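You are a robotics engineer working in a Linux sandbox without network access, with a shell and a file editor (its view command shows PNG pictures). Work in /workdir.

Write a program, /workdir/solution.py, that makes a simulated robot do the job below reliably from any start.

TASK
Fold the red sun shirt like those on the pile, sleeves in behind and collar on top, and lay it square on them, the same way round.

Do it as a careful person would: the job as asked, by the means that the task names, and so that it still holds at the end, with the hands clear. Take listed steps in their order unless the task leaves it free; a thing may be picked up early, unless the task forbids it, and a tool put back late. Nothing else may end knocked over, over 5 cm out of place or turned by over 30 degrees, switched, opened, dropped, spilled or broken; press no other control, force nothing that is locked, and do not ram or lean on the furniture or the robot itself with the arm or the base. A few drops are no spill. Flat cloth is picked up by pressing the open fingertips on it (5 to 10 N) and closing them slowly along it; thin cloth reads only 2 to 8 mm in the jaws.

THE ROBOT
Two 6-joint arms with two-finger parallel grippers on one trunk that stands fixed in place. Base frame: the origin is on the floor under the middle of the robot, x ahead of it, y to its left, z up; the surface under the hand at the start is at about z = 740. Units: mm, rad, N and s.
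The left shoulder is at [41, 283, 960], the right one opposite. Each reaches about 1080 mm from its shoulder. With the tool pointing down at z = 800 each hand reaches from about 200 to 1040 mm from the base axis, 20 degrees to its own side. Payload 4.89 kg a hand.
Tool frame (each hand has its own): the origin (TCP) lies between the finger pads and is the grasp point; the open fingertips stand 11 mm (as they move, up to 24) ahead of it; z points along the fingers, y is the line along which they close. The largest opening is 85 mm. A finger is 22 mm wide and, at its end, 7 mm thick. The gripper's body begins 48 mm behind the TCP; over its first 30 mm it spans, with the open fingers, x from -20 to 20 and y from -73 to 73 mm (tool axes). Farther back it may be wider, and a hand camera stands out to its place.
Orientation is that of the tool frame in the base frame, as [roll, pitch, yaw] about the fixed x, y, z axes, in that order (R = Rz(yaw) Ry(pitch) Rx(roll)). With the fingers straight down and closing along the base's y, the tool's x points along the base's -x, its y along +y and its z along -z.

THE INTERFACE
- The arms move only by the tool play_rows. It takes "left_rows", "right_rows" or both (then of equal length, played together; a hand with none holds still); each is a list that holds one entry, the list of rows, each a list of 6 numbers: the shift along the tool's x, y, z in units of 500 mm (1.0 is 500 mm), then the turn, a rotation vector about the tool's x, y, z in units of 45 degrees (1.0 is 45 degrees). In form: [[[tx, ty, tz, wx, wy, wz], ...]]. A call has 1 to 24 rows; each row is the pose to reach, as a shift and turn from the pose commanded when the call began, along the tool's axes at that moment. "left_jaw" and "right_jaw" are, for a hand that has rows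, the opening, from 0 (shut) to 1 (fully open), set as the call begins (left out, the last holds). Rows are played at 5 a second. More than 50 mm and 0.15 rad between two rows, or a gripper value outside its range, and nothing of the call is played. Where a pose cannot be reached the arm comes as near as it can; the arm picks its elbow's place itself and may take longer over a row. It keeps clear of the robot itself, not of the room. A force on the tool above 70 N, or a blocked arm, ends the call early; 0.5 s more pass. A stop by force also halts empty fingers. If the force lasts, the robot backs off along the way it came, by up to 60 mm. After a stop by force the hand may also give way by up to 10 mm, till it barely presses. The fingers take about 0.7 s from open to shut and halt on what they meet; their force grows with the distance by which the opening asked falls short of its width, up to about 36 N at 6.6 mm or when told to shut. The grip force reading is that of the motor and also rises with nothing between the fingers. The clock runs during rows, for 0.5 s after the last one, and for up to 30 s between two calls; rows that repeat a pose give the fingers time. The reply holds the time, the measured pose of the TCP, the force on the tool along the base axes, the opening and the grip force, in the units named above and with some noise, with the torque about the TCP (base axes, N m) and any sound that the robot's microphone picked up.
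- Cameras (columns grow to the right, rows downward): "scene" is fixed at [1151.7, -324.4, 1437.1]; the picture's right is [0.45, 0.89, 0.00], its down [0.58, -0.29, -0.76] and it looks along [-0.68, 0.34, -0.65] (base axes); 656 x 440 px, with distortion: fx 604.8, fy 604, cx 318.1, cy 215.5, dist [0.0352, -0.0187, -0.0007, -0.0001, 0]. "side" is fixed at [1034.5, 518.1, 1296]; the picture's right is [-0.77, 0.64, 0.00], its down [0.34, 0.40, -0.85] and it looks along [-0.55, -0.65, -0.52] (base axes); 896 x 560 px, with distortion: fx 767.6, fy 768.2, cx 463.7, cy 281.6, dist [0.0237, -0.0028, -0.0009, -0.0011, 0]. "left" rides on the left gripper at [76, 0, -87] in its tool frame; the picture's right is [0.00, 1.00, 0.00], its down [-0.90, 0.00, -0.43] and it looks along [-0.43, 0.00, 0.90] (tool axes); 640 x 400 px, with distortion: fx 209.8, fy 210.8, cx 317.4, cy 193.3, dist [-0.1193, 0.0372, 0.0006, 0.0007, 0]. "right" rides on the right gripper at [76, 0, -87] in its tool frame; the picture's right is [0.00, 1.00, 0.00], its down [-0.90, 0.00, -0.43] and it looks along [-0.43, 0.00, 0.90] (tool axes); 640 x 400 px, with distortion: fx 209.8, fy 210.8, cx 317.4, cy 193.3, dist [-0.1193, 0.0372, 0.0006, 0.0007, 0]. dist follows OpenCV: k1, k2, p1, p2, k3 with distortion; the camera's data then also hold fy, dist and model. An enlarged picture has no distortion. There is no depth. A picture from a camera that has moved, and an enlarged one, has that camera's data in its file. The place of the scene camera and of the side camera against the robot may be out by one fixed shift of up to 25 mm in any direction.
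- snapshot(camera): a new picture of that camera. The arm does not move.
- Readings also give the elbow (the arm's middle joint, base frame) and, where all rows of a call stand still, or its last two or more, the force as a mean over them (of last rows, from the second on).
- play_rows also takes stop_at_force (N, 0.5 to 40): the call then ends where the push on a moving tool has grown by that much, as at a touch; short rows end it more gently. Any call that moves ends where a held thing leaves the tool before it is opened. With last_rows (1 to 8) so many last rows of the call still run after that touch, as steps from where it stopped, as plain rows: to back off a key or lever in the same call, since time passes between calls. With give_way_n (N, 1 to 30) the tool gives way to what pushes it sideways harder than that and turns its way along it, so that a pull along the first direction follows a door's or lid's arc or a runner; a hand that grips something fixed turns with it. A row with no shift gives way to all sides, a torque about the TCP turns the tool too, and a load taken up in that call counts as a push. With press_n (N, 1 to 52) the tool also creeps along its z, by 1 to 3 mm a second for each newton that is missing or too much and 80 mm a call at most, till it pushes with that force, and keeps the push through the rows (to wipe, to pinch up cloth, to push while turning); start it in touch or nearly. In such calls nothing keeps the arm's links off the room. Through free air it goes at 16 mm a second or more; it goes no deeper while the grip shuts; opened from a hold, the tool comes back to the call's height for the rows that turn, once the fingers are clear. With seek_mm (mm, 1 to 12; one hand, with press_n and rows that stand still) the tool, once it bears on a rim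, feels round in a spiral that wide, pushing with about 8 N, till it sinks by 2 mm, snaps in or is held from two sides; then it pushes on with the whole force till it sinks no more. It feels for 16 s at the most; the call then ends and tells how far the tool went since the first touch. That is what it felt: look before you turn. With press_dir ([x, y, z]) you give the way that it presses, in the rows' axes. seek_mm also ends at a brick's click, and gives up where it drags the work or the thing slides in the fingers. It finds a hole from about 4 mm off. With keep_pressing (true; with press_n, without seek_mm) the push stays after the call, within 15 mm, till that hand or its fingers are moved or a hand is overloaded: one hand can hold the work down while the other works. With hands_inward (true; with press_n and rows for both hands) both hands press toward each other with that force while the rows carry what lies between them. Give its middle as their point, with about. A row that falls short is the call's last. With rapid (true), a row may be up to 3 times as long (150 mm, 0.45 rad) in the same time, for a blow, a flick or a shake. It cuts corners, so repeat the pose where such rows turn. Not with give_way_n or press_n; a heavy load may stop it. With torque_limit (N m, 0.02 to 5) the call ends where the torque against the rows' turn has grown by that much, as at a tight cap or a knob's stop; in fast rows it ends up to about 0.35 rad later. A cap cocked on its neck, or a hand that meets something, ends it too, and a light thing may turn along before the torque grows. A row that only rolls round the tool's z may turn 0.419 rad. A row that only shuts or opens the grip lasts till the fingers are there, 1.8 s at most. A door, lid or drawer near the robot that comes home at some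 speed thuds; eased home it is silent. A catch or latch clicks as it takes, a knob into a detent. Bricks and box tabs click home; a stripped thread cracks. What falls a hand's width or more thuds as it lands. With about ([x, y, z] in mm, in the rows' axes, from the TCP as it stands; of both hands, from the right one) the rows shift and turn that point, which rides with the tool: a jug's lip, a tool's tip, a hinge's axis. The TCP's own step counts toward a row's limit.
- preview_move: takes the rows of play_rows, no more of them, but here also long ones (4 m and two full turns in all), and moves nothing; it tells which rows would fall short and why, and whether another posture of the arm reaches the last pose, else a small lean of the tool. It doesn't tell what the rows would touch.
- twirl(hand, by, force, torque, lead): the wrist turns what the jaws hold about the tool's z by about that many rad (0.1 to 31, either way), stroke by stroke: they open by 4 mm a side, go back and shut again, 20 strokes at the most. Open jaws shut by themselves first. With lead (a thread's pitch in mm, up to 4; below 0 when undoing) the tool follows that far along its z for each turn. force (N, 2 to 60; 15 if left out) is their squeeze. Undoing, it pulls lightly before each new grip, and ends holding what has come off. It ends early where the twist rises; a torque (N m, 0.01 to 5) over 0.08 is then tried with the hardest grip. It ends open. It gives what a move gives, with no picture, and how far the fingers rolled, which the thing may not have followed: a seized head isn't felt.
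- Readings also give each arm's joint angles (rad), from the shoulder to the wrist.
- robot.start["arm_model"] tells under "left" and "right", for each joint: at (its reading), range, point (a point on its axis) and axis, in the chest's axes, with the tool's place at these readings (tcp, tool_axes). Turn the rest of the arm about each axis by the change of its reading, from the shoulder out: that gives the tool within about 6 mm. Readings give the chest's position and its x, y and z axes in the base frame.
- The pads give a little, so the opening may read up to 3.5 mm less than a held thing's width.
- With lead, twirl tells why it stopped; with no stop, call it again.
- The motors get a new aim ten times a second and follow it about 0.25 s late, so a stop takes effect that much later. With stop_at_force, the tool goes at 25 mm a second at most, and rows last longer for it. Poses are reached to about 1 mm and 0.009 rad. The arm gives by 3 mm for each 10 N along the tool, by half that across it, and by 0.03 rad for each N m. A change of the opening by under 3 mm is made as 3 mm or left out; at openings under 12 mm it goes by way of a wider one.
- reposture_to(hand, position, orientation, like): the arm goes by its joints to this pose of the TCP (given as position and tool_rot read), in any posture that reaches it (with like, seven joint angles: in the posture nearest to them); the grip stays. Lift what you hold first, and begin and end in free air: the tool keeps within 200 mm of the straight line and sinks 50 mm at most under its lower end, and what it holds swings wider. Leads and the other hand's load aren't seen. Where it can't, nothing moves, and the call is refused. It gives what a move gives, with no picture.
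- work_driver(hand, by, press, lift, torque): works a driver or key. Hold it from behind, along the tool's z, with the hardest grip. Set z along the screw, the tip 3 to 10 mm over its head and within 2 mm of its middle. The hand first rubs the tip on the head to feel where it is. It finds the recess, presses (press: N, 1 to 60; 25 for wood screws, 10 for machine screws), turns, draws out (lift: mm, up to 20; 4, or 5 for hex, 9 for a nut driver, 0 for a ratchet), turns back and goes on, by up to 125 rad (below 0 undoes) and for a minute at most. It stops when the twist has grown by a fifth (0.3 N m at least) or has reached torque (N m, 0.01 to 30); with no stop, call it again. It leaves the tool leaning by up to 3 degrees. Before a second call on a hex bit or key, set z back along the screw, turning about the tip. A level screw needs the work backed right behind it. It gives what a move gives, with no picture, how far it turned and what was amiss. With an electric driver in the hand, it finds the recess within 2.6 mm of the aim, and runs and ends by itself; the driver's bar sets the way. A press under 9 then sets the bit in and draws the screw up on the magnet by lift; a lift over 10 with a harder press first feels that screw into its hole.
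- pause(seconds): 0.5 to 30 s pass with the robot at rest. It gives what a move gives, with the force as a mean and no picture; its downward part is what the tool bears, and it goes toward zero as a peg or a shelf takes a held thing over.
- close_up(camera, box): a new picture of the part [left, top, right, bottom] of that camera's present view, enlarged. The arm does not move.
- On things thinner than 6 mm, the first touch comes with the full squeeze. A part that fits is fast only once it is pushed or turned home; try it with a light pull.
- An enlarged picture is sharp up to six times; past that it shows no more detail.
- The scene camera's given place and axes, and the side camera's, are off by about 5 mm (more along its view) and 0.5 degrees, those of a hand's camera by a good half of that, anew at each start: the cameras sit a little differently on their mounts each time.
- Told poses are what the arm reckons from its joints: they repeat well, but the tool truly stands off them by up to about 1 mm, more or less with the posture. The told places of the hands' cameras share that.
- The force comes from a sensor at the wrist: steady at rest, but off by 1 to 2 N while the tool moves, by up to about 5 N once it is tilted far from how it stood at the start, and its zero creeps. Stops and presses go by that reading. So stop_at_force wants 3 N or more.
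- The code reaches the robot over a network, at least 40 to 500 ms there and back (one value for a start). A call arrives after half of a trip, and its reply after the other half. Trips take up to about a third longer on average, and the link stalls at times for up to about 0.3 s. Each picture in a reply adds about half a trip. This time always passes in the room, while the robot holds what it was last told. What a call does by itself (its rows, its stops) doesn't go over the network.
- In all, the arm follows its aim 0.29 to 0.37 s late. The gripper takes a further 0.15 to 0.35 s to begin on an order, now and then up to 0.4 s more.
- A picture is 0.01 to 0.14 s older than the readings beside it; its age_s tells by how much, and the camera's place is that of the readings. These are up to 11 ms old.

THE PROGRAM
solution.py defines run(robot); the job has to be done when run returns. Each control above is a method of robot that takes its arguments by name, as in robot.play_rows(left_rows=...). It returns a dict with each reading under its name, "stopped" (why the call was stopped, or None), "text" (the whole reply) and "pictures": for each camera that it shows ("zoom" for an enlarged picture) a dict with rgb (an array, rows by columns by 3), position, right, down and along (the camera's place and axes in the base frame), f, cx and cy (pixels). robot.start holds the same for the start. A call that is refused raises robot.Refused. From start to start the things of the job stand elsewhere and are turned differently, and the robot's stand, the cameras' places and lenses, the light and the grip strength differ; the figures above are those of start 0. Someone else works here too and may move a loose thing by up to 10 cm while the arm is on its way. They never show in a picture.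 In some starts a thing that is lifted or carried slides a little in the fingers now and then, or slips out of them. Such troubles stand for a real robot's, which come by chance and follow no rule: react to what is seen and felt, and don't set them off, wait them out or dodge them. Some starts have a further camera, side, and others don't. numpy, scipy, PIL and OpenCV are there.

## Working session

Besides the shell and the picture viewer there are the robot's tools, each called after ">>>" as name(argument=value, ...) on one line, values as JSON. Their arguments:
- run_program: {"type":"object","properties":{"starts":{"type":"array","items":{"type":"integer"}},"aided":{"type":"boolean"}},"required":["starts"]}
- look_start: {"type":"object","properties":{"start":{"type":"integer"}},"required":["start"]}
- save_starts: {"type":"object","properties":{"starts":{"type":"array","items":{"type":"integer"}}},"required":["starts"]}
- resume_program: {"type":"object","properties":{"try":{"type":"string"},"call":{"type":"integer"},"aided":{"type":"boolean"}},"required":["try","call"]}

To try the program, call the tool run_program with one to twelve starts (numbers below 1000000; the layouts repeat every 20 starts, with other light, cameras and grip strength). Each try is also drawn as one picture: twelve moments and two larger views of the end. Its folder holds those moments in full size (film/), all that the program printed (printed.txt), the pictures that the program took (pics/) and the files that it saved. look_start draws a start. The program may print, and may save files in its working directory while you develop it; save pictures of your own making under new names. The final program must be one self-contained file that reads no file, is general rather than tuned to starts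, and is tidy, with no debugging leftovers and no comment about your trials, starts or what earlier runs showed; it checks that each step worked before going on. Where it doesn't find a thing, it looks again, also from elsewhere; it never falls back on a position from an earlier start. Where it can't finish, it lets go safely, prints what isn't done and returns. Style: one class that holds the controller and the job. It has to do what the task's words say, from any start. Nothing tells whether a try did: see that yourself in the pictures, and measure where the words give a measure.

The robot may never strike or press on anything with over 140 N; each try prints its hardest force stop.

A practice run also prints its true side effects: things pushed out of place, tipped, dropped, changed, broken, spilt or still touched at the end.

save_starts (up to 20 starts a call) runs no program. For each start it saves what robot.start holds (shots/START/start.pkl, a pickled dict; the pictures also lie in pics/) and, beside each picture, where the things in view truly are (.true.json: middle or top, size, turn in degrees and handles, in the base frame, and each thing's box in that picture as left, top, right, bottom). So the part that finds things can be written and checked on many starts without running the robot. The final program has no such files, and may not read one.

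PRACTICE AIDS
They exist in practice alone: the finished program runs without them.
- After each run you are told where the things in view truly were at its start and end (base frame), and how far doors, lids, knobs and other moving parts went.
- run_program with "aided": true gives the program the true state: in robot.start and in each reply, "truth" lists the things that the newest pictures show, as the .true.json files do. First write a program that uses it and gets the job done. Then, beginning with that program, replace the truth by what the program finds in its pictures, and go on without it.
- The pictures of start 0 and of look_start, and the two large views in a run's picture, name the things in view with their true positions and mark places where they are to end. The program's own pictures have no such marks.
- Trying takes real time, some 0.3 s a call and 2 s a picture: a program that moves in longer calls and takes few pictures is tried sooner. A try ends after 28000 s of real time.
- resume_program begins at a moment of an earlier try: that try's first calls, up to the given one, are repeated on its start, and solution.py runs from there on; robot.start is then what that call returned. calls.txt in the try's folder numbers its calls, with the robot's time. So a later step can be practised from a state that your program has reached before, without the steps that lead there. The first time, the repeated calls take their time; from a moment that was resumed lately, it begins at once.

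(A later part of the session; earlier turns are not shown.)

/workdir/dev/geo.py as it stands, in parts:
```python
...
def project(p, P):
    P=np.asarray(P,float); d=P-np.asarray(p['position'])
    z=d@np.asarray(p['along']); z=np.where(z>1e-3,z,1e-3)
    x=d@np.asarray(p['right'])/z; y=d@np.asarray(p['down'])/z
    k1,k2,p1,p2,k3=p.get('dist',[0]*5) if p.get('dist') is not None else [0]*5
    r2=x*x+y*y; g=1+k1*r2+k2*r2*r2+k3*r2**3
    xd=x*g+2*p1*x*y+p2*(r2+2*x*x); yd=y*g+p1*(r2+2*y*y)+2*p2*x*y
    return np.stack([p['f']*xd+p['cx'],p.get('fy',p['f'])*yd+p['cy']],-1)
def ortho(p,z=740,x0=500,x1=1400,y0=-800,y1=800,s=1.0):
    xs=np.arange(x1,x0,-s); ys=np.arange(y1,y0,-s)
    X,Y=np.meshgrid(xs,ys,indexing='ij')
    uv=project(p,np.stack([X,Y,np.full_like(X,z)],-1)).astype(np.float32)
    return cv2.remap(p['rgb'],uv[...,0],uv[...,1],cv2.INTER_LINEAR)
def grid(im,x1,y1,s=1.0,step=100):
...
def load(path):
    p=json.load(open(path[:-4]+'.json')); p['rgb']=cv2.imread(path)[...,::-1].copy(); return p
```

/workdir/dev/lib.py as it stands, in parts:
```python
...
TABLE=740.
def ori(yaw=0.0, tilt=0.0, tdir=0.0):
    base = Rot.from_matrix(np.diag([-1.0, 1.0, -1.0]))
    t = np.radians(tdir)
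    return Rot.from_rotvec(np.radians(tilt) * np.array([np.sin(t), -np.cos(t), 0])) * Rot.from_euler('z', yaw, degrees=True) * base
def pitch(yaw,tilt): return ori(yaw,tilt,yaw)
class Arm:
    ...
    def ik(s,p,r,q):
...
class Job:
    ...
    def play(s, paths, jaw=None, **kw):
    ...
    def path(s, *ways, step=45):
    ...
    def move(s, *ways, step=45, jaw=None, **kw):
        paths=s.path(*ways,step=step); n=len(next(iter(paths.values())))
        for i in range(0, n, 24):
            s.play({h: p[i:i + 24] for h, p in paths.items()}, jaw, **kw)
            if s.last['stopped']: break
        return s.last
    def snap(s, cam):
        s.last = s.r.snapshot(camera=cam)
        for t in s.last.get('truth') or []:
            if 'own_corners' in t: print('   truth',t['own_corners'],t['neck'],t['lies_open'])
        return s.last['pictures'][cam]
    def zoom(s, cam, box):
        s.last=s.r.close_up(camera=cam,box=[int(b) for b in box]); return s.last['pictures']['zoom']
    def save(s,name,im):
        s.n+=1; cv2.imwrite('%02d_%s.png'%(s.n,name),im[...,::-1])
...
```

>>> run_program(starts=[0,1,2,3], aided=true)

```text
start 0: the program ran to its end; ended at 35 s after 21 calls; force stops 0; side effects: none; picture: runs/003_start0/film.png
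truly, at the start (base frame, mm): red sun shirt middle [822.0, 9.0, 766.0], its own corners (two of the hem, then the upper outer ends) [[840.0, 1.0, 741.0], [806.0, 60.0, 741.0], [784.0, 96.0, 745.0], [888.0, -64.0, 741.0]], the middle of its top edge [822.0, 124.0, 741.0], 24% lying open; folded sun shirt middle [832.0, -353.0, 771.0], turned -72.0 degrees; folded sun shirt middle [845.0, -353.0, 750.0], turned -74.0 degrees
truly, at the end (base frame, mm): red sun shirt middle [836.0, 260.0, 755.0], its own corners (two of the hem, then the upper outer ends) [[895.0, 79.0, 772.0], [849.0, 72.0, 769.0], [705.0, 274.0, 741.0], [915.0, 288.0, 755.0]], the middle of its top edge [802.0, 468.0, 748.0], 43% lying open; folded sun shirt middle [832.0, -353.0, 771.0], turned -72.0 degrees; folded sun shirt middle [845.0, -353.0, 750.0], turned -74.0 degrees
  play left 7 {} t 2.2 pos [ 760.1   50.2 1000.4] err 0.5 F [0.6, -0.8, 0.5] w 85.0  real 1.1
  play right 7 {} t 2.2 pos [ 649.8 -420.  1100.4] err 0.4 F [0.1, -0.1, -0.2] w 85.0  real 1.1
   truth [[840.0, 1.0, 741.0], [806.0, 60.0, 741.0], [784.0, 96.0, 745.0], [888.0, -64.0, 741.0]] [822.0, 124.0, 741.0] 0.24
  play left 5 {} t 4.6 pos [834.7 135.  850. ] err 0.3 F [0.4, -0.9, 0.4] w 37.8  real 0.9
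  play left 2 {} t 5.9 pos [834.9 135.2 799.7] err 0.4 F [0.7, -0.6, -0.2] w 37.8  real 1.8
  play left 2 {'stop_at_force': 5} t 8.4 pos [835.9 134.9 765.3] err 20.3 F [0.2, -0.1, 2.5] w 38.2 stopped in row 2 (left hand): the force on the tool changed by as much real 8.9
  play left 3 {'press_n': 6} t 10.7 pos [835.2 134.7 767.2] err 2.0 F [0.7, -1.0, 6.3] w 1.6  real 11.4
   truth [[840.0, 2.0, 741.0], [805.0, 61.0, 741.0], [783.0, 98.0, 746.0], [888.0, -64.0, 741.0]] [826.0, 149.0, 741.0] 0.26
  play left 16 {} t 15.2 pos [ 820.5   79.4 1398.1] err 2.1 F [2.5, -2.0, -2.9] w 1.6  real 14.5
  play right 12 {} t 18.5 pos [ 719.5 -329.7 1079.9] err 0.6 F [0.1, 0.2, 0.7] w 85.0  real 8.0
   truth [[854.0, 47.0, 968.0], [814.0, 43.0, 960.0], [803.0, 14.0, 1145.0], [921.0, 63.0, 1167.0]] [852.0, 73.0, 1370.0] 0.12
   truth [[855.0, 48.0, 968.0], [815.0, 44.0, 960.0], [803.0, 14.0, 1145.0], [921.0, 63.0, 1167.0]] [852.0, 73.0, 1370.0] 0.12
  play left 15 {'rapid': True} t 22.9 pos [ 820.5   79.5 1397.9] err 2.2 F [2.7, -2.0, -2.7] w 1.6  real 14.8
   truth [[851.0, 60.0, 952.0], [818.0, 48.0, 950.0], [797.0, 17.0, 1144.0], [911.0, 62.0, 1148.0]] [848.0, 76.0, 1366.0] 0.12
   truth [[851.0, 59.0, 952.0], [817.0, 48.0, 950.0], [800.0, 16.0, 1144.0], [912.0, 62.0, 1148.0]] [848.0, 76.0, 1366.0] 0.11
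  play left 19 {} t 28.0 pos [819.3 480.7 787.9] err 2.3 F [0.5, -1.2, 1.2] w 1.6  real 23.4
  play left 2 {} t 30.1 pos [819.4 480.5 787.9] err 2.2 F [0.7, -0.7, 0.4] w 85.0  real 7.3
  play left 3 {} t 31.6 pos [819.2 480.2 897.9] err 2.3 F [0.9, -0.7, -0.8] w 85.0  real 3.5
  play left 11 {} t 34.6 pos [ 760.1  170.  1227.3] err 2.7 F [1.3, 0.0, -0.2] w 85.0  real 1.3
   truth [[895.0, 79.0, 772.0], [849.0, 72.0, 769.0], [705.0, 274.0, 741.0], [915.0, 288.0, 755.0]] [802.0, 468.0, 748.0] 0.43

start 1: the program ran to its end; ended at 37 s after 19 calls; force stops 0; side effects: none; picture: runs/003_start1/film.png
truly, at the start (base frame, mm): red sun shirt middle [822.0, 9.0, 766.0], its own corners (two of the hem, then the upper outer ends) [[840.0, 1.0, 741.0], [806.0, 60.0, 741.0], [784.0, 96.0, 745.0], [888.0, -64.0, 741.0]], the middle of its top edge [822.0, 124.0, 741.0], 24% lying open; folded sun shirt middle [831.0, -305.0, 771.0], turned -92.0 degrees; folded sun shirt middle [842.0, -315.0, 750.0], turned -94.0 degrees
truly, at the end (base frame, mm): red sun shirt middle [780.0, 280.0, 755.0], its own corners (two of the hem, then the upper outer ends) [[858.0, 211.0, 770.0], [722.0, 67.0, 744.0], [743.0, 94.0, 741.0], [799.0, 491.0, 741.0]], the middle of its top edge [787.0, 313.0, 742.0], 34% lying open; folded sun shirt middle [831.0, -305.0, 771.0], turned -92.0 degrees; folded sun shirt middle [842.0, -315.0, 750.0], turned -94.0 degrees
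  play left 8 {} t 3.4 pos [ 759.9   49.8 1000.5] err 0.5 F [-0.4, 0.1, 0.3] w 85.1  real 1.6
  play right 8 {} t 3.4 pos [ 650.2 -419.  1100.2] err 1.0 F [0.2, -0.3, -0.1] w 85.1  real 1.6
  play left 6 {} t 5.6 pos [904.7 -65.5 849.6] err 0.7 F [0.7, 0.4, 0.2] w 38.9  real 0.9
  play left 2 {} t 6.8 pos [904.9 -65.1 800.9] err 0.9 F [0.2, -0.4, 0.0] w 38.9  real 1.4
  play left 2 {'stop_at_force': 5} t 9.4 pos [905.1 -65.1 768.7] err 23.7 F [-0.2, -0.3, 2.3] w 38.9 stopped in row 2 (left hand): the force on the tool changed by as much real 6.8
  play left 3 {'press_n': 6} t 11.5 pos [905.3 -66.  769.6] err 1.3 F [-0.2, 0.1, 7.0] w 3.6  real 9.1
   truth [[840.0, 1.0, 741.0], [806.0, 60.0, 741.0], [784.0, 96.0, 745.0], [896.0, -51.0, 741.0]] [826.0, 122.0, 741.0] 0.23
  play left 16 {} t 15.8 pos [ 821.3   76.2 1396.9] err 5.1 F [1.3, 0.5, 0.4] w 3.6  real 18.1
  play right 12 {} t 20.2 pos [ 719.8 -330.2 1079.8] err 0.3 F [-0.3, -1.2, 0.3] w 85.1  real 13.7
   truth [[881.0, 50.0, 1110.0], [760.0, 57.0, 949.0], [782.0, 96.0, 958.0], [838.0, 83.0, 1365.0]] [852.0, 123.0, 1176.0] 0.11
   truth [[881.0, 50.0, 1110.0], [760.0, 57.0, 950.0], [782.0, 96.0, 958.0], [838.0, 83.0, 1365.0]] [853.0, 123.0, 1176.0] 0.11
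  play left 15 {'rapid': True} t 24.7 pos [ 819.2   80.  1400.7] err 1.1 F [0.3, 0.9, -0.2] w 3.6  real 13.5
   truth [[886.0, 54.0, 1115.0], [760.0, 62.0, 951.0], [783.0, 98.0, 960.0], [837.0, 87.0, 1368.0]] [851.0, 126.0, 1179.0] 0.11
   truth [[885.0, 52.0, 1115.0], [761.0, 64.0, 951.0], [784.0, 100.0, 959.0], [837.0, 87.0, 1368.0]] [852.0, 125.0, 1179.0] 0.11
  play left 19 {} t 30.0 pos [822.8 480.3 791.2] err 3.1 F [-0.2, -0.4, -0.5] w 3.6  real 21.5
  play left 2 {} t 32.1 pos [822.8 480.1 791. ] err 3.0 F [-0.4, -0.3, -0.1] w 85.1  real 8.4
  play left 3 {} t 33.5 pos [821.7 480.5 900.9] err 2.0 F [0.8, -1.1, -0.7] w 85.1  real 1.1
  play left 11 {} t 36.6 pos [ 760.5  169.9 1230.1] err 0.5 F [-0.8, -1.1, -0.1] w 85.1  real 1.6
   truth [[858.0, 211.0, 770.0], [722.0, 67.0, 744.0], [743.0, 94.0, 741.0], [799.0, 491.0, 741.0]] [787.0, 313.0, 742.0] 0.34

start 2: the program ran to its end; ended at 38 s after 19 calls; force stops 0; side effects: none; picture: runs/003_start2/film.png
truly, at the start (base frame, mm): red sun shirt middle [822.0, 9.0, 766.0], its own corners (two of the hem, then the upper outer ends) [[840.0, 1.0, 741.0], [806.0, 60.0, 741.0], [784.0, 96.0, 745.0], [888.0, -64.0, 741.0]], the middle of its top edge [822.0, 124.0, 741.0], 24% lying open
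truly, at the end (base frame, mm): red sun shirt middle [848.0, 294.0, 756.0], its own corners (two of the hem, then the upper outer ends) [[852.0, 435.0, 749.0], [866.0, 474.0, 741.0], [933.0, 234.0, 741.0], [845.0, 193.0, 741.0]], the middle of its top edge [877.0, 128.0, 742.0], 35% lying open; folded sun shirt middle [881.0, -309.0, 771.0], turned -121.0 degrees; folded sun shirt middle [884.0, -316.0, 750.0], turned -124.0 degrees
  play left 7 {} t 3.1 pos [ 759.6   50.9 1000.3] err 1.0 F [-0.3, 0.2, -0.5] w 85.2  real 1.4
  play right 7 {} t 3.1 pos [ 649.7 -419.4 1100.5] err 0.8 F [0.5, 0.5, -0.6] w 85.2  real 1.4
  play left 4 {} t 6.2 pos [730.6  30.3 849.7] err 0.7 F [-0.5, 0.1, -0.1] w 38.0  real 1.3
  play left 2 {} t 7.5 pos [730.1  30.1 800.3] err 0.3 F [-0.1, 0.2, 0.2] w 38.0  real 1.6
  play left 2 {'stop_at_force': 5} t 10.1 pos [730.9  30.  766.3] err 21.3 F [-0.3, 0.4, 2.9] w 38.0 stopped in row 2 (left hand): the force on the tool changed by as much real 7.9
  play left 3 {'press_n': 6} t 12.1 pos [730.6  30.2 767.9] err 1.6 F [0.6, -1.1, 6.0] w 4.8  real 9.9
   truth [[840.0, 1.0, 741.0], [796.0, 54.0, 741.0], [774.0, 92.0, 745.0], [888.0, -64.0, 741.0]] [821.0, 125.0, 741.0] 0.23
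  play left 16 {} t 16.6 pos [ 822.5   78.2 1397. ] err 4.3 F [-1.4, 0.5, -1.9] w 4.8  real 19.1
  play right 12 {} t 20.7 pos [ 719.6 -330.3 1080.5] err 0.7 F [5.3, 4.1, 0.1] w 85.2  real 14.4
   truth [[864.0, 143.0, 1333.0], [851.0, 100.0, 1345.0], [950.0, 93.0, 1103.0], [840.0, 93.0, 1048.0]] [901.0, 54.0, 1064.0] 0.1
   truth [[864.0, 143.0, 1333.0], [851.0, 100.0, 1345.0], [949.0, 93.0, 1103.0], [840.0, 93.0, 1048.0]] [901.0, 54.0, 1064.0] 0.1
  play left 15 {'rapid': True} t 25.3 pos [ 822.4   78.4 1396.7] err 4.4 F [-1.6, 0.7, -1.7] w 4.8  real 15.4
   truth [[859.0, 142.0, 1330.0], [847.0, 101.0, 1344.0], [949.0, 82.0, 1099.0], [844.0, 96.0, 1043.0]] [896.0, 48.0, 1060.0] 0.1
   truth [[859.0, 142.0, 1330.0], [847.0, 101.0, 1344.0], [939.0, 87.0, 1097.0], [847.0, 92.0, 1042.0]] [895.0, 50.0, 1060.0] 0.1
  play left 19 {} t 30.8 pos [820.7 479.5 788. ] err 2.2 F [-0.5, 0.1, -0.6] w 4.4  real 20.4
  play left 2 {} t 32.8 pos [820.7 479.7 787.7] err 2.4 F [-0.5, -0.1, -0.5] w 85.2  real 7.1
  play left 3 {} t 34.3 pos [820.8 479.7 897.5] err 2.6 F [-0.4, 0.6, -0.9] w 85.2  real 5.1
  play left 11 {} t 37.3 pos [ 761.8  168.2 1227.3] err 3.7 F [-0.9, 0.0, -1.1] w 85.2  real 1.4
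   truth [[852.0, 435.0, 749.0], [866.0, 474.0, 741.0], [933.0, 234.0, 741.0], [845.0, 193.0, 741.0]] [877.0, 128.0, 742.0] 0.35

start 3: the program ran to its end; ended at 33 s after 18 calls; force stops 0; side effects: none; picture: runs/003_start3/film.png
truly, at the start (base frame, mm): red sun shirt middle [822.0, 9.0, 766.0], its own corners (two of the hem, then the upper outer ends) [[840.0, 1.0, 741.0], [806.0, 60.0, 741.0], [784.0, 96.0, 745.0], [888.0, -64.0, 741.0]], the middle of its top edge [822.0, 124.0, 741.0], 24% lying open; folded sun shirt middle [871.0, -261.0, 771.0], turned -84.0 degrees; folded sun shirt middle [885.0, -264.0, 750.0], turned -87.0 degrees
truly, at the end (base frame, mm): red sun shirt middle [827.0, 371.0, 758.0], its own corners (two of the hem, then the upper outer ends) [[871.0, 289.0, 741.0], [828.0, 238.0, 742.0], [727.0, 265.0, 741.0], [912.0, 331.0, 742.0]], the middle of its top edge [790.0, 373.0, 765.0], 29% lying open; folded sun shirt middle [871.0, -261.0, 771.0], turned -84.0 degrees; folded sun shirt middle [885.0, -264.0, 750.0], turned -87.0 degrees
  play left 8 {} t 2.4 pos [ 759.1   50.2 1001.2] err 1.5 F [0.9, -0.1, 0.7] w 85.0  real 1.1
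  play right 8 {} t 2.4 pos [ 649.4 -419.9 1100.3] err 0.7 F [-0.6, 0.1, 0.3] w 85.0  real 1.1
  play left 4 {} t 4.3 pos [810.2   9.9 850.4] err 0.5 F [0.5, -0.2, 0.6] w 38.6  real 0.8
  play left 2 {} t 5.5 pos [810.    9.8 790.9] err 0.9 F [1.3, -0.7, 2.4] w 38.6  real 2.7
  play left 3 {} t 8.4 pos [810.   10.2 791.1] err 1.1 F [1.3, -0.2, 1.8] w 3.5  real 14.7
   truth [[842.0, 4.0, 741.0], [804.0, 61.0, 741.0], [782.0, 97.0, 746.0], [888.0, -64.0, 741.0]] [817.0, 131.0, 742.0] 0.24
  play left 15 {} t 12.6 pos [ 820.    80.2 1400.4] err 0.4 F [3.6, -1.3, 3.4] w 3.5  real 18.5
  play right 12 {} t 15.8 pos [ 720.1 -329.5 1079.4] err 0.8 F [1.1, -1.9, -2.1] w 85.0  real 16.6
   truth [[872.0, 21.0, 1175.0], [857.0, 48.0, 1138.0], [830.0, 63.0, 1141.0], [938.0, 35.0, 1245.0]] [832.0, 90.0, 1247.0] 0.14
   truth [[873.0, 21.0, 1174.0], [857.0, 47.0, 1138.0], [830.0, 63.0, 1141.0], [938.0, 34.0, 1245.0]] [832.0, 90.0, 1247.0] 0.14
  play left 15 {'rapid': True} t 20.4 pos [ 819.5   80.2 1400.6] err 0.8 F [4.1, -0.9, 4.0] w 3.5  real 14.1
   truth [[864.0, 23.0, 1168.0], [841.0, 49.0, 1131.0], [822.0, 70.0, 1135.0], [919.0, 46.0, 1229.0]] [826.0, 91.0, 1249.0] 0.14
   truth [[868.0, 21.0, 1168.0], [846.0, 46.0, 1131.0], [825.0, 66.0, 1134.0], [922.0, 44.0, 1230.0]] [828.0, 90.0, 1248.0] 0.13
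  play left 19 {} t 26.0 pos [819.5 480.5 790. ] err 0.7 F [0.8, -0.5, 1.3] w 3.1  real 18.8
  play left 2 {} t 28.0 pos [819.5 480.  790.4] err 0.6 F [0.7, -0.5, 1.1] w 84.6  real 8.7
  play left 3 {} t 29.5 pos [819.2 480.  899.5] err 0.9 F [2.0, 0.0, 1.4] w 85.0  real 5.1
  play left 11 {} t 32.5 pos [ 759.4  170.6 1230. ] err 0.8 F [1.9, -0.4, 0.4] w 85.0  real 2.0
   truth [[871.0, 289.0, 741.0], [828.0, 238.0, 742.0], [727.0, 265.0, 741.0], [912.0, 331.0, 742.0]] [790.0, 373.0, 765.0] 0.29
```

```bash
cd /workdir; ls -la --time-style=full-iso runs/*/solution.py runs/*/printed.txt
```

```text
-rw-r--r-- 1 agent agent 4625 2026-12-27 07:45:13.924305339 +0000 runs/002_start0/printed.txt
-rw-r--r-- 1 agent agent 3108 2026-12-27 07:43:09.338581032 +0000 runs/002_start0/solution.py
-rw-r--r-- 1 agent agent 2219 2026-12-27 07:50:22.588320095 +0000 runs/003_start0/printed.txt
-rw-r--r-- 1 agent agent 1710 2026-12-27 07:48:33.059702713 +0000 runs/003_start0/solution.py
-rw-r--r-- 1 agent agent 2103 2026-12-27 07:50:17.560319855 +0000 runs/003_start1/printed.txt
-rw-r--r-- 1 agent agent 1710 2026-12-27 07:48:26.831740103 +0000 runs/003_start1/solution.py
-rw-r--r-- 1 agent agent 2113 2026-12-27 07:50:31.768320534 +0000 runs/003_start2/printed.txt
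-rw-r--r-- 1 agent agent 1710 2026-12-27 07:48:32.418732338 +0000 runs/003_start2/solution.py
-rw-r--r-- 1 agent agent 1908 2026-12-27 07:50:23.400320134 +0000 runs/003_start3/printed.txt
-rw-r--r-- 1 agent agent 1710 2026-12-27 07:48:28.061963716 +0000 runs/003_start3/solution.py
```

```bash
cd /workdir; cat > dev/mont.py <<'EOF'
import sys,cv2,numpy as np,glob
def mont(files,out='/workdir/dev/m.png',cols=4,w=480,label=True,crop=None):
    ims=[]
    for f in files:
        im=cv2.imread(f) if isinstance(f,str) else f
        if im is None: continue
        if crop: im=im[crop[1]:crop[3],crop[0]:crop[2]]
        im=cv2.resize(im,(w,int(im.shape[0]*w/im.shape[1])),interpolation=cv2.INTER_AREA)
        if label and isinstance(f,str):
            t=f.split('runs/')[-1].replace('/pics','').replace('.png','').replace('start','s')
            cv2.putText(im,t,(3,im.shape[0]-5),0,0.45,(0,0,0),3); cv2.putText(im,t,(3,im.shape[0]-5),0,0.45,(0,255,255),1)
        ims.append(im)
    rows=[]
    for i in range(0,len(ims),cols):
        r=ims[i:i+cols]; h=max(a.shape[0] for a in r)
        r=[np.pad(a,((0,h-a.shape[0]),(0,0),(0,0))) for a in r]; r=np.hstack(r)
        rows.append(np.pad(r,((0,0),(0,cols*w-r.shape[1]),(0,0))))
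    cv2.imwrite(out,np.vstack(rows))
if __name__=='__main__':
    mont(sys.argv[3:],cols=int(sys.argv[1]),w=int(sys.argv[2]))
EOF
ls runs/003_start0 runs/003_start0/pics; python3 dev/mont.py 2 750 runs/003_start*/02_laidz.png; cp dev/m.png dev/m1.png;  python3 dev/mont.py 4 420 $(for i in 0 1 2 3; do ls runs/003_start$i/pics/*right.png | tail -1; done) $(for i in 0 1 2 3; do ls runs/003_start$i/pics/*side.png | tail -1; done)
```

```text
runs/003_start0:
01_laid.png
02_laidz.png
calls.txt
film
film.png
pics
printed.txt
solution.py

runs/003_start0/pics:
000_left.json
000_left.png
000_right.json
000_right.png
000_scene.json
000_scene.png
000_side.json
000_side.png
002_left.json
002_left.png
003_zoom.json
003_zoom.png
009_left.json
009_left.png
014_right.json
014_right.png
015_side.json
015_side.png
017_right.json
017_right.png
018_side.json
018_side.png
025_left.json
025_left.png
026_zoom.json
026_zoom.png
```

View /workdir/dev/m1.png

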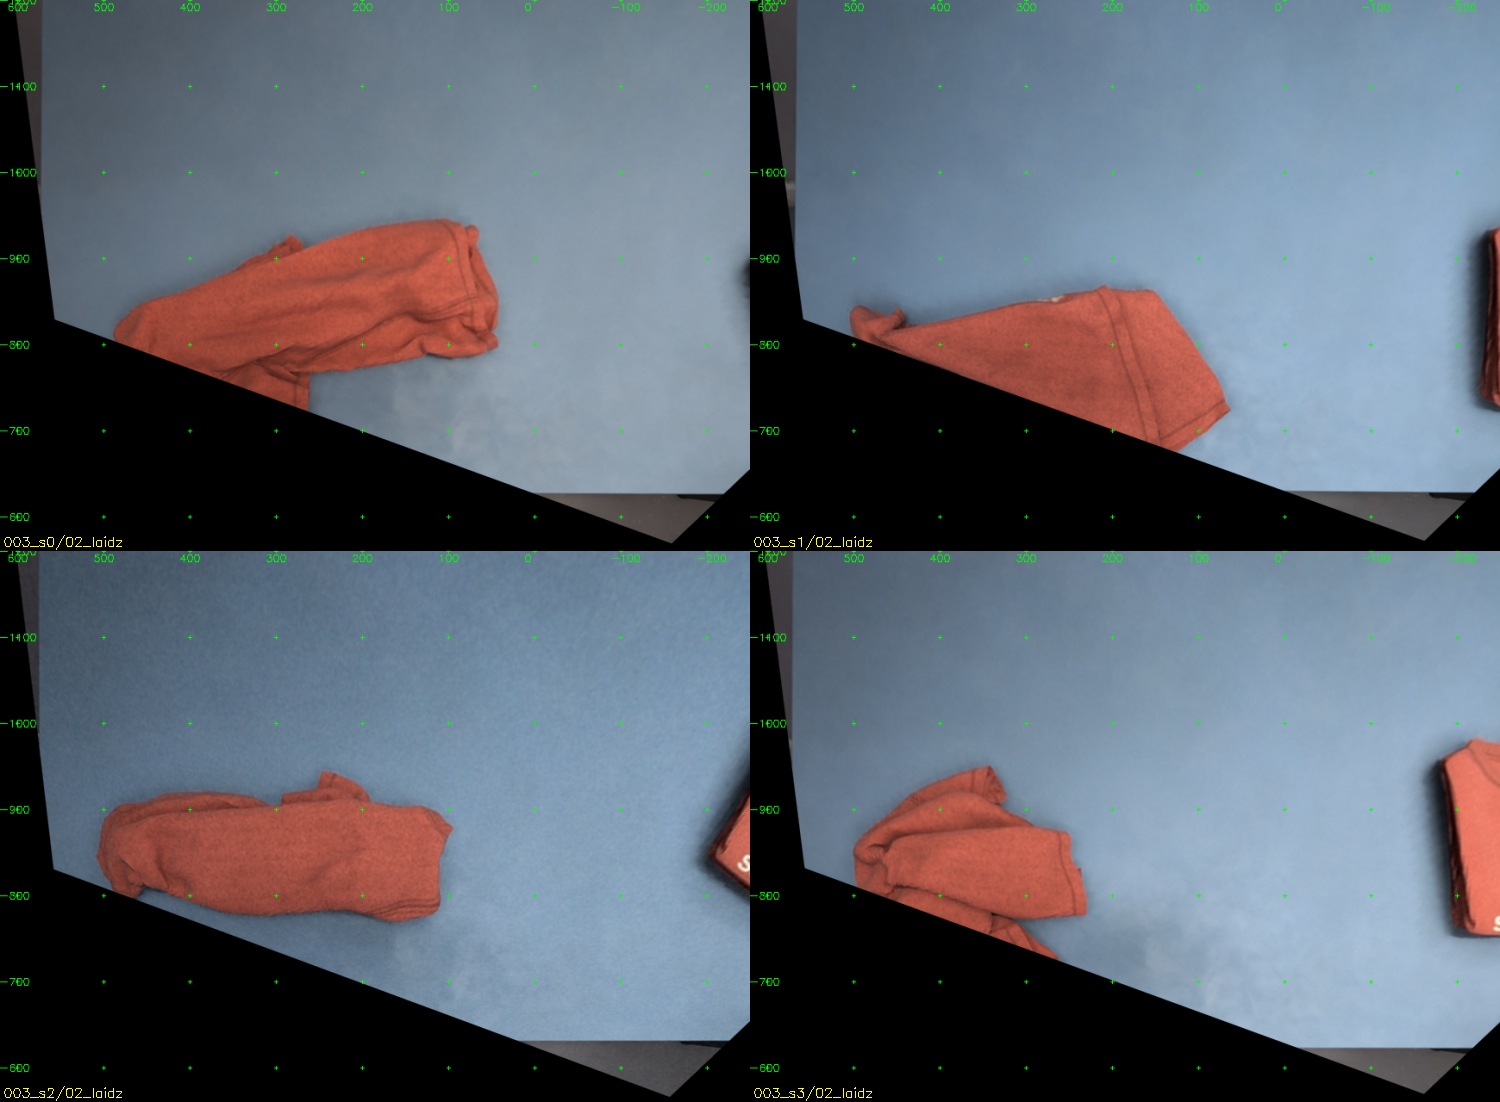

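View /workdir/dev/m.png

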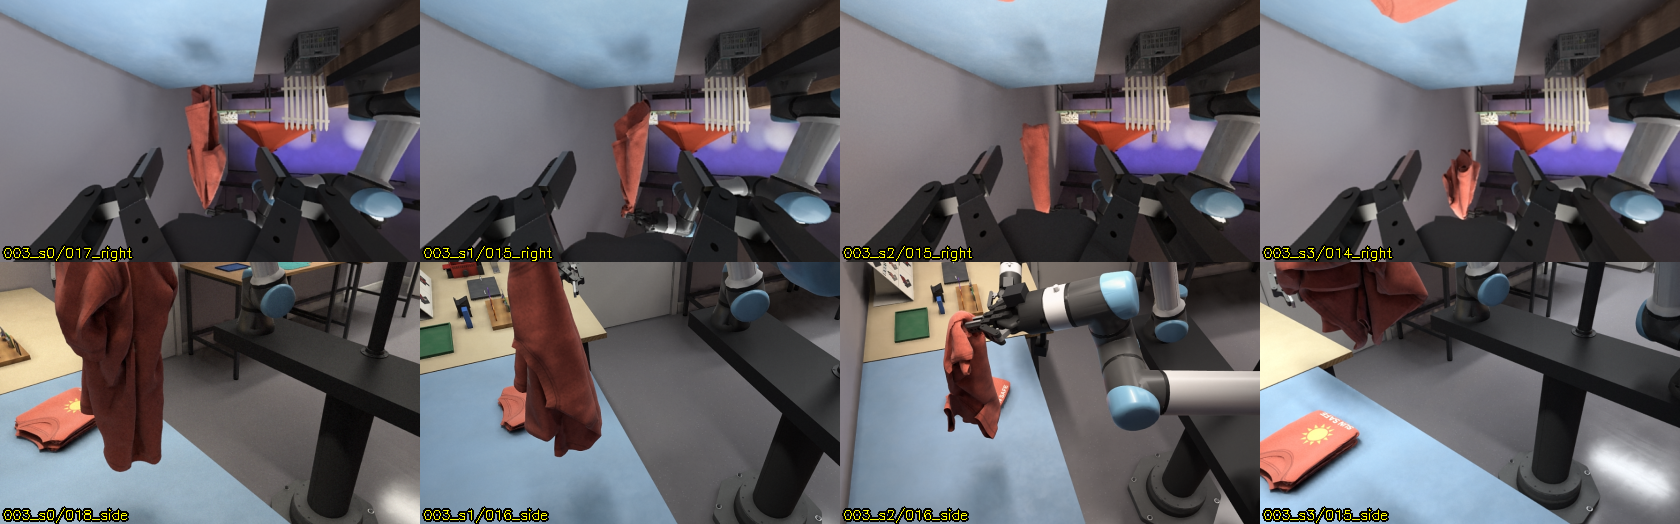

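```bash
cd /workdir; cat runs/003_start0/pics/003_zoom.json; echo; cat runs/003_start0/pics/026_zoom.json; echo; python3 -c "
import cv2
for f in ['003','026']: print(cv2.imread(f'runs/003_start0/pics/{f}_zoom.png').shape)
import pickle
for i in range(20):
    s=pickle.load(open(f'shots/{i}/start.pkl','rb'))['pictures']
    print(i,[(c,s[c]['rgb'].shape[:2],s[c]['f'],s[c]['cx'],s[c]['cy']) for c in ('left','right')], s['left']['dist'])
" | cut -c1-200
```

```text
{"position": [678.2, 87.7, 1072.8], "right": [0.4203, 0.9073, -0.0018], "down": [0.7414, -0.3423, 0.5772], "along": [0.5231, -0.2439, -0.8166], "f": 495.4, "cx": 337.0, "cy": 273.2, "age_s": 0.025}
{"position": [672.5, 200.8, 1296.8], "right": [0.3415, 0.9399, 0.003], "down": [0.7459, -0.2729, 0.6075], "along": [0.5718, -0.2053, -0.7943], "f": 384.8, "cx": 315.1, "cy": 266.6, "age_s": 0.032}
(397, 640, 3)
(397, 640, 3)
0 [('left', (400, 640), 209.8, 317.4, 193.3), ('right', (400, 640), 209.8, 317.4, 193.3)] [-0.1193  0.0372  0.0006  0.0007  0.    ]
1 [('left', (400, 640), 209.8, 317.4, 193.3), ('right', (400, 640), 209.8, 317.4, 193.3)] [-0.1193  0.0372  0.0006  0.0007  0.    ]
2 [('left', (400, 640), 209.8, 317.4, 193.3), ('right', (400, 640), 209.8, 317.4, 193.3)] [-0.1193  0.0372  0.0006  0.0007  0.    ]
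3 [('left', (400, 640), 209.8, 317.4, 193.3), ('right', (400, 640), 209.8, 317.4, 193.3)] [-0.1193  0.0372  0.0006  0.0007  0.    ]
4 [('left', (400, 640), 209.8, 317.4, 193.3), ('right', (400, 640), 209.8, 317.4, 193.3)] [-0.1193  0.0372  0.0006  0.0007  0.    ]
5 [('left', (400, 640), 209.8, 317.4, 193.3), ('right', (400, 640), 209.8, 317.4, 193.3)] [-0.1193  0.0372  0.0006  0.0007  0.    ]
6 [('left', (400, 640), 209.8, 317.4, 193.3), ('right', (400, 640), 209.8, 317.4, 193.3)] [-0.1193  0.0372  0.0006  0.0007  0.    ]
7 [('left', (400, 640), 209.8, 317.4, 193.3), ('right', (400, 640), 209.8, 317.4, 193.3)] [-0.1193  0.0372  0.0006  0.0007  0.    ]
8 [('left', (400, 640), 209.8, 317.4, 193.3), ('right', (400, 640), 209.8, 317.4, 193.3)] [-0.1193  0.0372  0.0006  0.0007  0.    ]
9 [('left', (400, 640), 209.8, 317.4, 193.3), ('right', (400, 640), 209.8, 317.4, 193.3)] [-0.1193  0.0372  0.0006  0.0007  0.    ]
10 [('left', (400, 640), 209.8, 317.4, 193.3), ('right', (400, 640), 209.8, 317.4, 193.3)] [-0.1193  0.0372  0.0006  0.0007  0.    ]
11 [('left', (400, 640), 209.8, 317.4, 193.3), ('right', (400, 640), 209.8, 317.4, 193.3)] [-0.1193  0.0372  0.0006  0.0007  0.    ]
12 [('left', (400, 640), 209.8, 317.4, 193.3), ('right', (400, 640), 209.8, 317.4, 193.3)] [-0.1193  0.0372  0.0006  0.0007  0.    ]
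13 [('left', (400, 640), 209.8, 317.4, 193.3), ('right', (400, 640), 209.8, 317.4, 193.3)] [-0.1193  0.0372  0.0006  0.0007  0.    ]
14 [('left', (400, 640), 209.8, 317.4, 193.3), ('right', (400, 640), 209.8, 317.4, 193.3)] [-0.1193  0.0372  0.0006  0.0007  0.    ]
15 [('left', (400, 640), 209.8, 317.4, 193.3), ('right', (400, 640), 209.8, 317.4, 193.3)] [-0.1193  0.0372  0.0006  0.0007  0.    ]
16 [('left', (400, 640), 209.8, 317.4, 193.3), ('right', (400, 640), 209.8, 317.4, 193.3)] [-0.1193  0.0372  0.0006  0.0007  0.    ]
17 [('left', (400, 640), 209.8, 317.4, 193.3), ('right', (400, 640), 209.8, 317.4, 193.3)] [-0.1193  0.0372  0.0006  0.0007  0.    ]
18 [('left', (400, 640), 209.8, 317.4, 193.3), ('right', (400, 640), 209.8, 317.4, 193.3)] [-0.1193  0.0372  0.0006  0.0007  0.    ]
19 [('left', (400, 640), 209.8, 317.4, 193.3), ('right', (400, 640), 209.8, 317.4, 193.3)] [-0.1193  0.0372  0.0006  0.0007  0.    ]
```

View /workdir/runs/003_start0/pics/003_zoom.png

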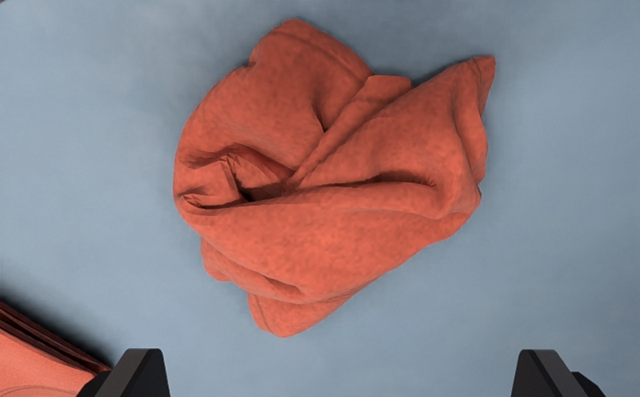

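```bash
cd /workdir; cat >> dev/lib.py <<'EOF'

BASE={'left':np.array([60,420.]),'right':np.array([60,-420.])}
def unit(v): v=np.array(v,float); return v/np.linalg.norm(v)
def tip_ahead(w): return 11+13*np.sqrt(max(0,1-(w/85)**2))
class Job2(Job):
    def __init__(s,robot):
        sys.stdout=open('log.txt','w'); super().__init__(robot)
    def q(s,h): return np.array(s.last[h+'_joint angles'])[s.arm[h].k]
    def heading(s,h,p): d=np.array(p[:2])-BASE[h]; return np.degrees(np.arctan2(d[1],d[0]))
    def ok(s,h,p,r):
        q,good=s.arm[h].ik(np.array(p,float),r,s.arm[h].at)
        return good and q[2]>.25 and abs(q[5])<2.9
    def easy(s,h,p,yaw=None,t0=0):
        hd=s.heading(h,p); yaw=hd if yaw is None else yaw
        for t in range(t0,95,5):
            if s.ok(h,p,ori(yaw,t,hd)): return ori(yaw,t,hd)
        print('UNREACHABLE',h,p); return ori(yaw,70,hd)
    def grasp_ori(s,h,p,close=None):
        hd=s.heading(h,p)
        y0=hd if close is None else hd+(close+90-hd+90)%180-90
        for t in range(0,41,5):
            for yaw in [y0+(hd-y0)*k for k in (0,)]:
                r=pitch(yaw,t)
                if s.ok(h,[p[0],p[1],765],r) and s.ok(h,[p[0],p[1],830],r): return r
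        for k in (.25,.5,.75,1):
            r=pitch(y0+(hd-y0)*k,35)
            if s.ok(h,[p[0],p[1],765],r): return r
        print('UNREACHABLE grasp',h,p); return pitch(hd,40)
    def tcp_for(s,p,r,w,z=TABLE):
        R=r.as_matrix(); a=R[:,2]*tip_ahead(w)
        return np.array([p[0]-a[0],p[1]-a[1],z-a[2]+11*abs(R[2,0])])
    def pinch(s,spots,w=38,force=6,clear=25):
        P={};
        for h,sp in spots.items():
            r=sp[2] if len(sp)>2 else s.grasp_ori(h,sp[0],sp[1]); P[h]=(s.tcp_for(sp[0],r,w),r)
        s.move({h:(p+[0,0,75],r) for h,(p,r) in P.items()},{h:(p+[0,0,clear],r) for h,(p,r) in P.items()},jaw={h:w/85 for h in P})
        for h,(p,r) in P.items():
            s.move({h:(p-[0,0,5],r)},stop_at_force=4)
            s.play({h:[s.cmd[h]]*2},{h:0},press_n=force,press_dir=r.inv().apply([0,0,-1]).tolist())
    def release(s,hands,w=40,up=70):
        s.play({h:[s.cmd[h]]*2 for h in hands},{h:w/85 for h in hands})
        s.move({h:(s.cmd[h][0]+[0,0,up],s.cmd[h][1]) for h in hands})
    def to(s,**k):
        return {h:(np.array(p[:3],float),s.easy(h,p[:3],p[3] if len(p)>3 else None,p[4] if len(p)>4 else 0)) for h,p in k.items()}
    def zoom_on(s,cam,pic,x0,x1,y0,y1):
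        uv=project(pic,[[x,y,TABLE] for x in (x0,(x0+x1)/2,x1) for y in (y0,(y0+y1)/2,y1)])
        return s.zoom(cam,[max(0,uv[:,0].min()),max(0,uv[:,1].min()),min(640,uv[:,0].max()),min(400,uv[:,1].max())])
    def look(s,name='top'):
        s.move({'left':([790,220,1190],pitch(0,3)),'right':([700,-330,1000],ori())},jaw={'left':1,'right':1})
        p=s.snap('left'); z=s.zoom_on('left',p,600,1100,-100,560)
        o=ortho(z,x0=560,x1=1160,y0=-200,y1=620); o2=ortho(p,x0=560,x1=1160,y0=-200,y1=620)
        o[o.sum(2)==0]=o2[o.sum(2)==0]
        s.save(name,grid(o,1160,620))
    def truth(s):
        for t in s.last.get('truth') or []:
            if 'own_corners' in t: return np.array(t['own_corners']),np.array(t['neck'])
EOF
cat > solution.py <<'EOF'
import sys; sys.path.insert(0,'/workdir/dev')
from lib import *
def run(robot):
    j=Job2(robot)
    j.look('before')
    j.move(j.to(left=[850,420,950]))
    j.move(j.to(right=[700,100,950]))
    j.pinch({'right':([725,288],None)})
    j.move(j.to(right=[700,200,860]),j.to(right=[740,60,860]))
    j.move({'left':([820,330,1100],pitch(0,3))},jaw={'left':1})
    p=j.snap('left'); j.save('mid',grid(ortho(j.zoom_on('left',p,650,1050,0,560),x0=560,x1=1160,y0=-200,y1=620),1160,620))
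    c,n=j.truth(); 
    j.pinch({'left':(c[3,:2]+unit(n[:2]-c[3,:2])*10,None)})
    j.move(j.to(left=[850,330,1000],right=[800,30,1000]),j.to(left=[950,370,1250],right=[950,-40,1250]))
    j.snap('scene'); j.snap('side')
    j.move(j.to(left=[1000,370,1130],right=[1000,-40,1130]),j.to(left=[680,370,790],right=[680,-40,790]))
    j.release(['left','right'])
    j.look('after')
EOF
```

```text
(no output)
```

>>> resume_program(try="003_start0", call=21, aided=true)

```text
start 0: the program ran to its end; ended at 78 s after 24 calls; force stops 0; side effects: none; picture: runs/004_start0/film.png
truly, at the start (base frame, mm): red sun shirt middle [822.0, 9.0, 766.0], its own corners (two of the hem, then the upper outer ends) [[840.0, 1.0, 741.0], [806.0, 60.0, 741.0], [784.0, 96.0, 745.0], [888.0, -64.0, 741.0]], the middle of its top edge [822.0, 124.0, 741.0], 24% lying open; folded sun shirt middle [832.0, -353.0, 771.0], turned -72.0 degrees; folded sun shirt middle [845.0, -353.0, 750.0], turned -74.0 degrees
truly, at the end (base frame, mm): red sun shirt middle [774.0, 170.0, 747.0], its own corners (two of the hem, then the upper outer ends) [[977.0, 326.0, 742.0], [984.0, 18.0, 752.0], [659.0, -50.0, 741.0], [673.0, 394.0, 768.0]], the middle of its top edge [713.0, 170.0, 742.0], 77% lying open; folded sun shirt middle [832.0, -353.0, 771.0], turned -72.0 degrees; folded sun shirt middle [845.0, -353.0, 750.0], turned -74.0 degrees
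```

```bash
cd /workdir; cut -c1-170 runs/004_start0/log.txt; python3 dev/mont.py 3 560 runs/004_start0/0*.png runs/004_start0/pics/*_scene.png runs/004_start0/pics/*_side.png
```

```text
  play left 12 {} t 38.5 pos [ 790.3  220.1 1189.9] err 0.3 F [0.8, 0.1, 0.0] w 85.0  real 1.5
  play right 12 {} t 38.5 pos [ 699.8 -330.1 1000.1] err 0.2 F [0.2, 0.4, 0.1] w 85.0  real 1.5
   truth [[895.0, 79.0, 772.0], [849.0, 72.0, 769.0], [705.0, 274.0, 741.0], [915.0, 288.0, 755.0]] [802.0, 468.0, 748.0] 0.43
  play left 8 {} t 41.6 pos [849.5 419.9 949.8] err 0.5 F [0.9, 0.1, -0.2] w 85.0  real 1.1
  play right 10 {} t 44.4 pos [699.6 100.3 950.5] err 0.7 F [0.0, -0.2, -0.1] w 85.0  real 1.5
  play right 7 {} t 46.7 pos [720.9 284.4 790.3] err 0.9 F [-0.3, 0.3, 0.4] w 37.8  real 1.5
  play right 1 {'stop_at_force': 4} t 48.8 pos [721.5 284.4 767.7] err 8.0 F [-0.5, 0.1, 2.2] w 38.2 stopped in row 1 (right hand): the force on the tool changed by as mu
  play right 2 {'press_n': 6, 'press_dir': [0.25881904510252074, 0.0, 0.9659258262890682]} t 51.5 pos [721.9 283.9 768.6] err 1.1 F [-0.4, -0.2, 5.4] w 3.1  real 10.8
  play right 7 {} t 53.7 pos [739.9  60.2 857. ] err 3.0 F [-0.1, 0.2, -0.6] w 3.1  real 7.6
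  play left 4 {} t 55.4 pos [ 819.7  330.3 1100.7] err 0.8 F [0.0, 0.1, -0.2] w 85.0  real 5.8
   truth [[901.0, 75.0, 769.0], [856.0, 61.0, 768.0], [722.0, 47.0, 837.0], [894.0, 295.0, 755.0]] [685.0, 249.0, 746.0] 0.42
  play left 9 {} t 58.6 pos [883.8 292.5 788.3] err 0.9 F [0.4, 0.2, -0.6] w 37.8  real 9.8
  play left 1 {'stop_at_force': 4} t 60.5 pos [884.  292.8 768.6] err 11.0 F [0.2, 0.6, 3.0] w 37.8 stopped in row 1 (left hand): the force on the tool changed by as much
  play left 2 {'press_n': 6, 'press_dir': [0.0, 0.0, 1.0000000000000002]} t 62.4 pos [884.1 292.  769.2] err 1.0 F [-0.5, 0.5, 6.0] w 3.1  real 10.1
  play left 13 {} t 66.0 pos [ 948.9  368.9 1247.5] err 2.9 F [0.6, -0.6, -1.0] w 3.1  real 17.3
  play right 13 {} t 66.0 pos [ 952.4  -38.  1246.2] err 4.9 F [-0.9, 1.1, 0.2] w 3.1  real 17.3
   truth [[981.0, 287.0, 899.0], [1007.0, -5.0, 931.0], [954.0, -38.0, 1216.0], [965.0, 369.0, 1239.0]] [932.0, 163.0, 1135.0] 0.21
   truth [[947.0, 284.0, 900.0], [987.0, -6.0, 931.0], [954.0, -38.0, 1216.0], [964.0, 369.0, 1239.0]] [932.0, 163.0, 1135.0] 0.18
  play left 14 {} t 70.5 pos [679.2 369.4 786.7] err 3.4 F [0.7, -0.8, -0.1] w 3.1  real 19.5
  play right 14 {} t 70.5 pos [679.5 -39.9 787.5] err 2.6 F [-0.1, 0.6, 0.1] w 3.1  real 19.5
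  play left 2 {} t 72.3 pos [679.3 369.4 786.7] err 3.4 F [0.1, -0.1, 0.2] w 40.2  real 6.7
  play right 2 {} t 72.3 pos [679.3 -39.8 787.7] err 2.4 F [0.1, 0.1, 0.2] w 40.6  real 6.7
  play left 2 {} t 73.6 pos [678.9 369.4 856.7] err 3.5 F [-0.3, 0.1, -0.4] w 40.2  real 4.7
  play right 2 {} t 73.6 pos [679.5 -40.1 857.4] err 2.6 F [-0.5, 0.1, -0.5] w 40.6  real 4.7
  play left 9 {} t 77.2 pos [ 789.4  218.5 1186.6] err 3.8 F [0.1, 0.4, 0.0] w 85.0  real 3.9
  play right 9 {} t 77.2 pos [ 701.8 -328.2  998.9] err 2.8 F [-0.3, 0.1, -0.4] w 85.0  real 3.9
   truth [[977.0, 326.0, 742.0], [984.0, 18.0, 752.0], [659.0, -50.0, 741.0], [673.0, 394.0, 768.0]] [713.0, 170.0, 742.0] 0.77
```

View /workdir/dev/m.png

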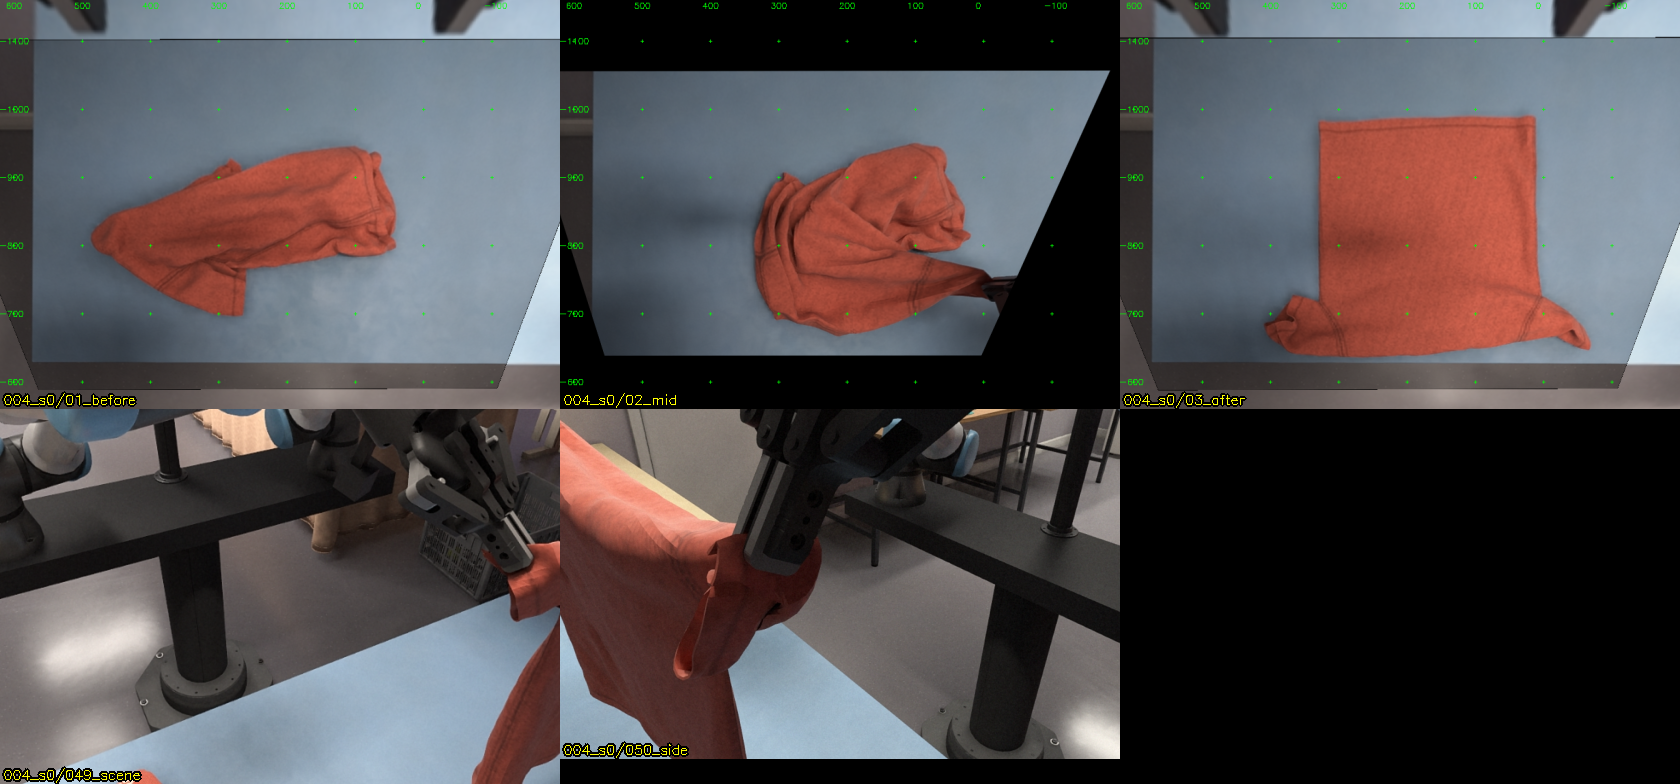

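```bash
cd /workdir; cat > solution.py <<'EOF'
import sys; sys.path.insert(0,'/workdir/dev')
from lib import *
def run(robot):
    j=Job2(robot)
    j.move(j.to(left=[900,350,900],right=[900,-10,900]))
    j.pinch({'left':([962,308],90),'right':([968,32],90)},w=30)
    def both(x,z,d=138): return j.to(left=[x,170+d,z,0],right=[x,170-d,z,0])
    j.move(both(940,850),both(720,1230))
    j.play({h:[j.cmd[h]]*5 for h in j.cmd})
    j.snap('scene'); j.snap('side')
    j.move(both(670,1160),both(1020,790),step=35)
    j.release(['left','right'])
    j.look('after')
EOF
```

```text
(no output)
```

>>> resume_program(try="004_start0", call=45, aided=true)

```text
start 0: the program ran to its end; ended at 115 s after 16 calls; force stops 0; side effects: none; picture: runs/005_start0/film.png
truly, at the start (base frame, mm): red sun shirt middle [822.0, 9.0, 766.0], its own corners (two of the hem, then the upper outer ends) [[840.0, 1.0, 741.0], [806.0, 60.0, 741.0], [784.0, 96.0, 745.0], [888.0, -64.0, 741.0]], the middle of its top edge [822.0, 124.0, 741.0], 24% lying open; folded sun shirt middle [832.0, -353.0, 771.0], turned -72.0 degrees; folded sun shirt middle [845.0, -353.0, 750.0], turned -74.0 degrees
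truly, at the end (base frame, mm): red sun shirt middle [829.0, 177.0, 745.0], its own corners (two of the hem, then the upper outer ends) [[1039.0, 346.0, 742.0], [1064.0, 31.0, 751.0], [749.0, 17.0, 741.0], [720.0, 342.0, 741.0]], the middle of its top edge [643.0, 166.0, 744.0], 90% lying open; folded sun shirt middle [832.0, -353.0, 771.0], turned -72.0 degrees; folded sun shirt middle [845.0, -353.0, 750.0], turned -74.0 degrees
```

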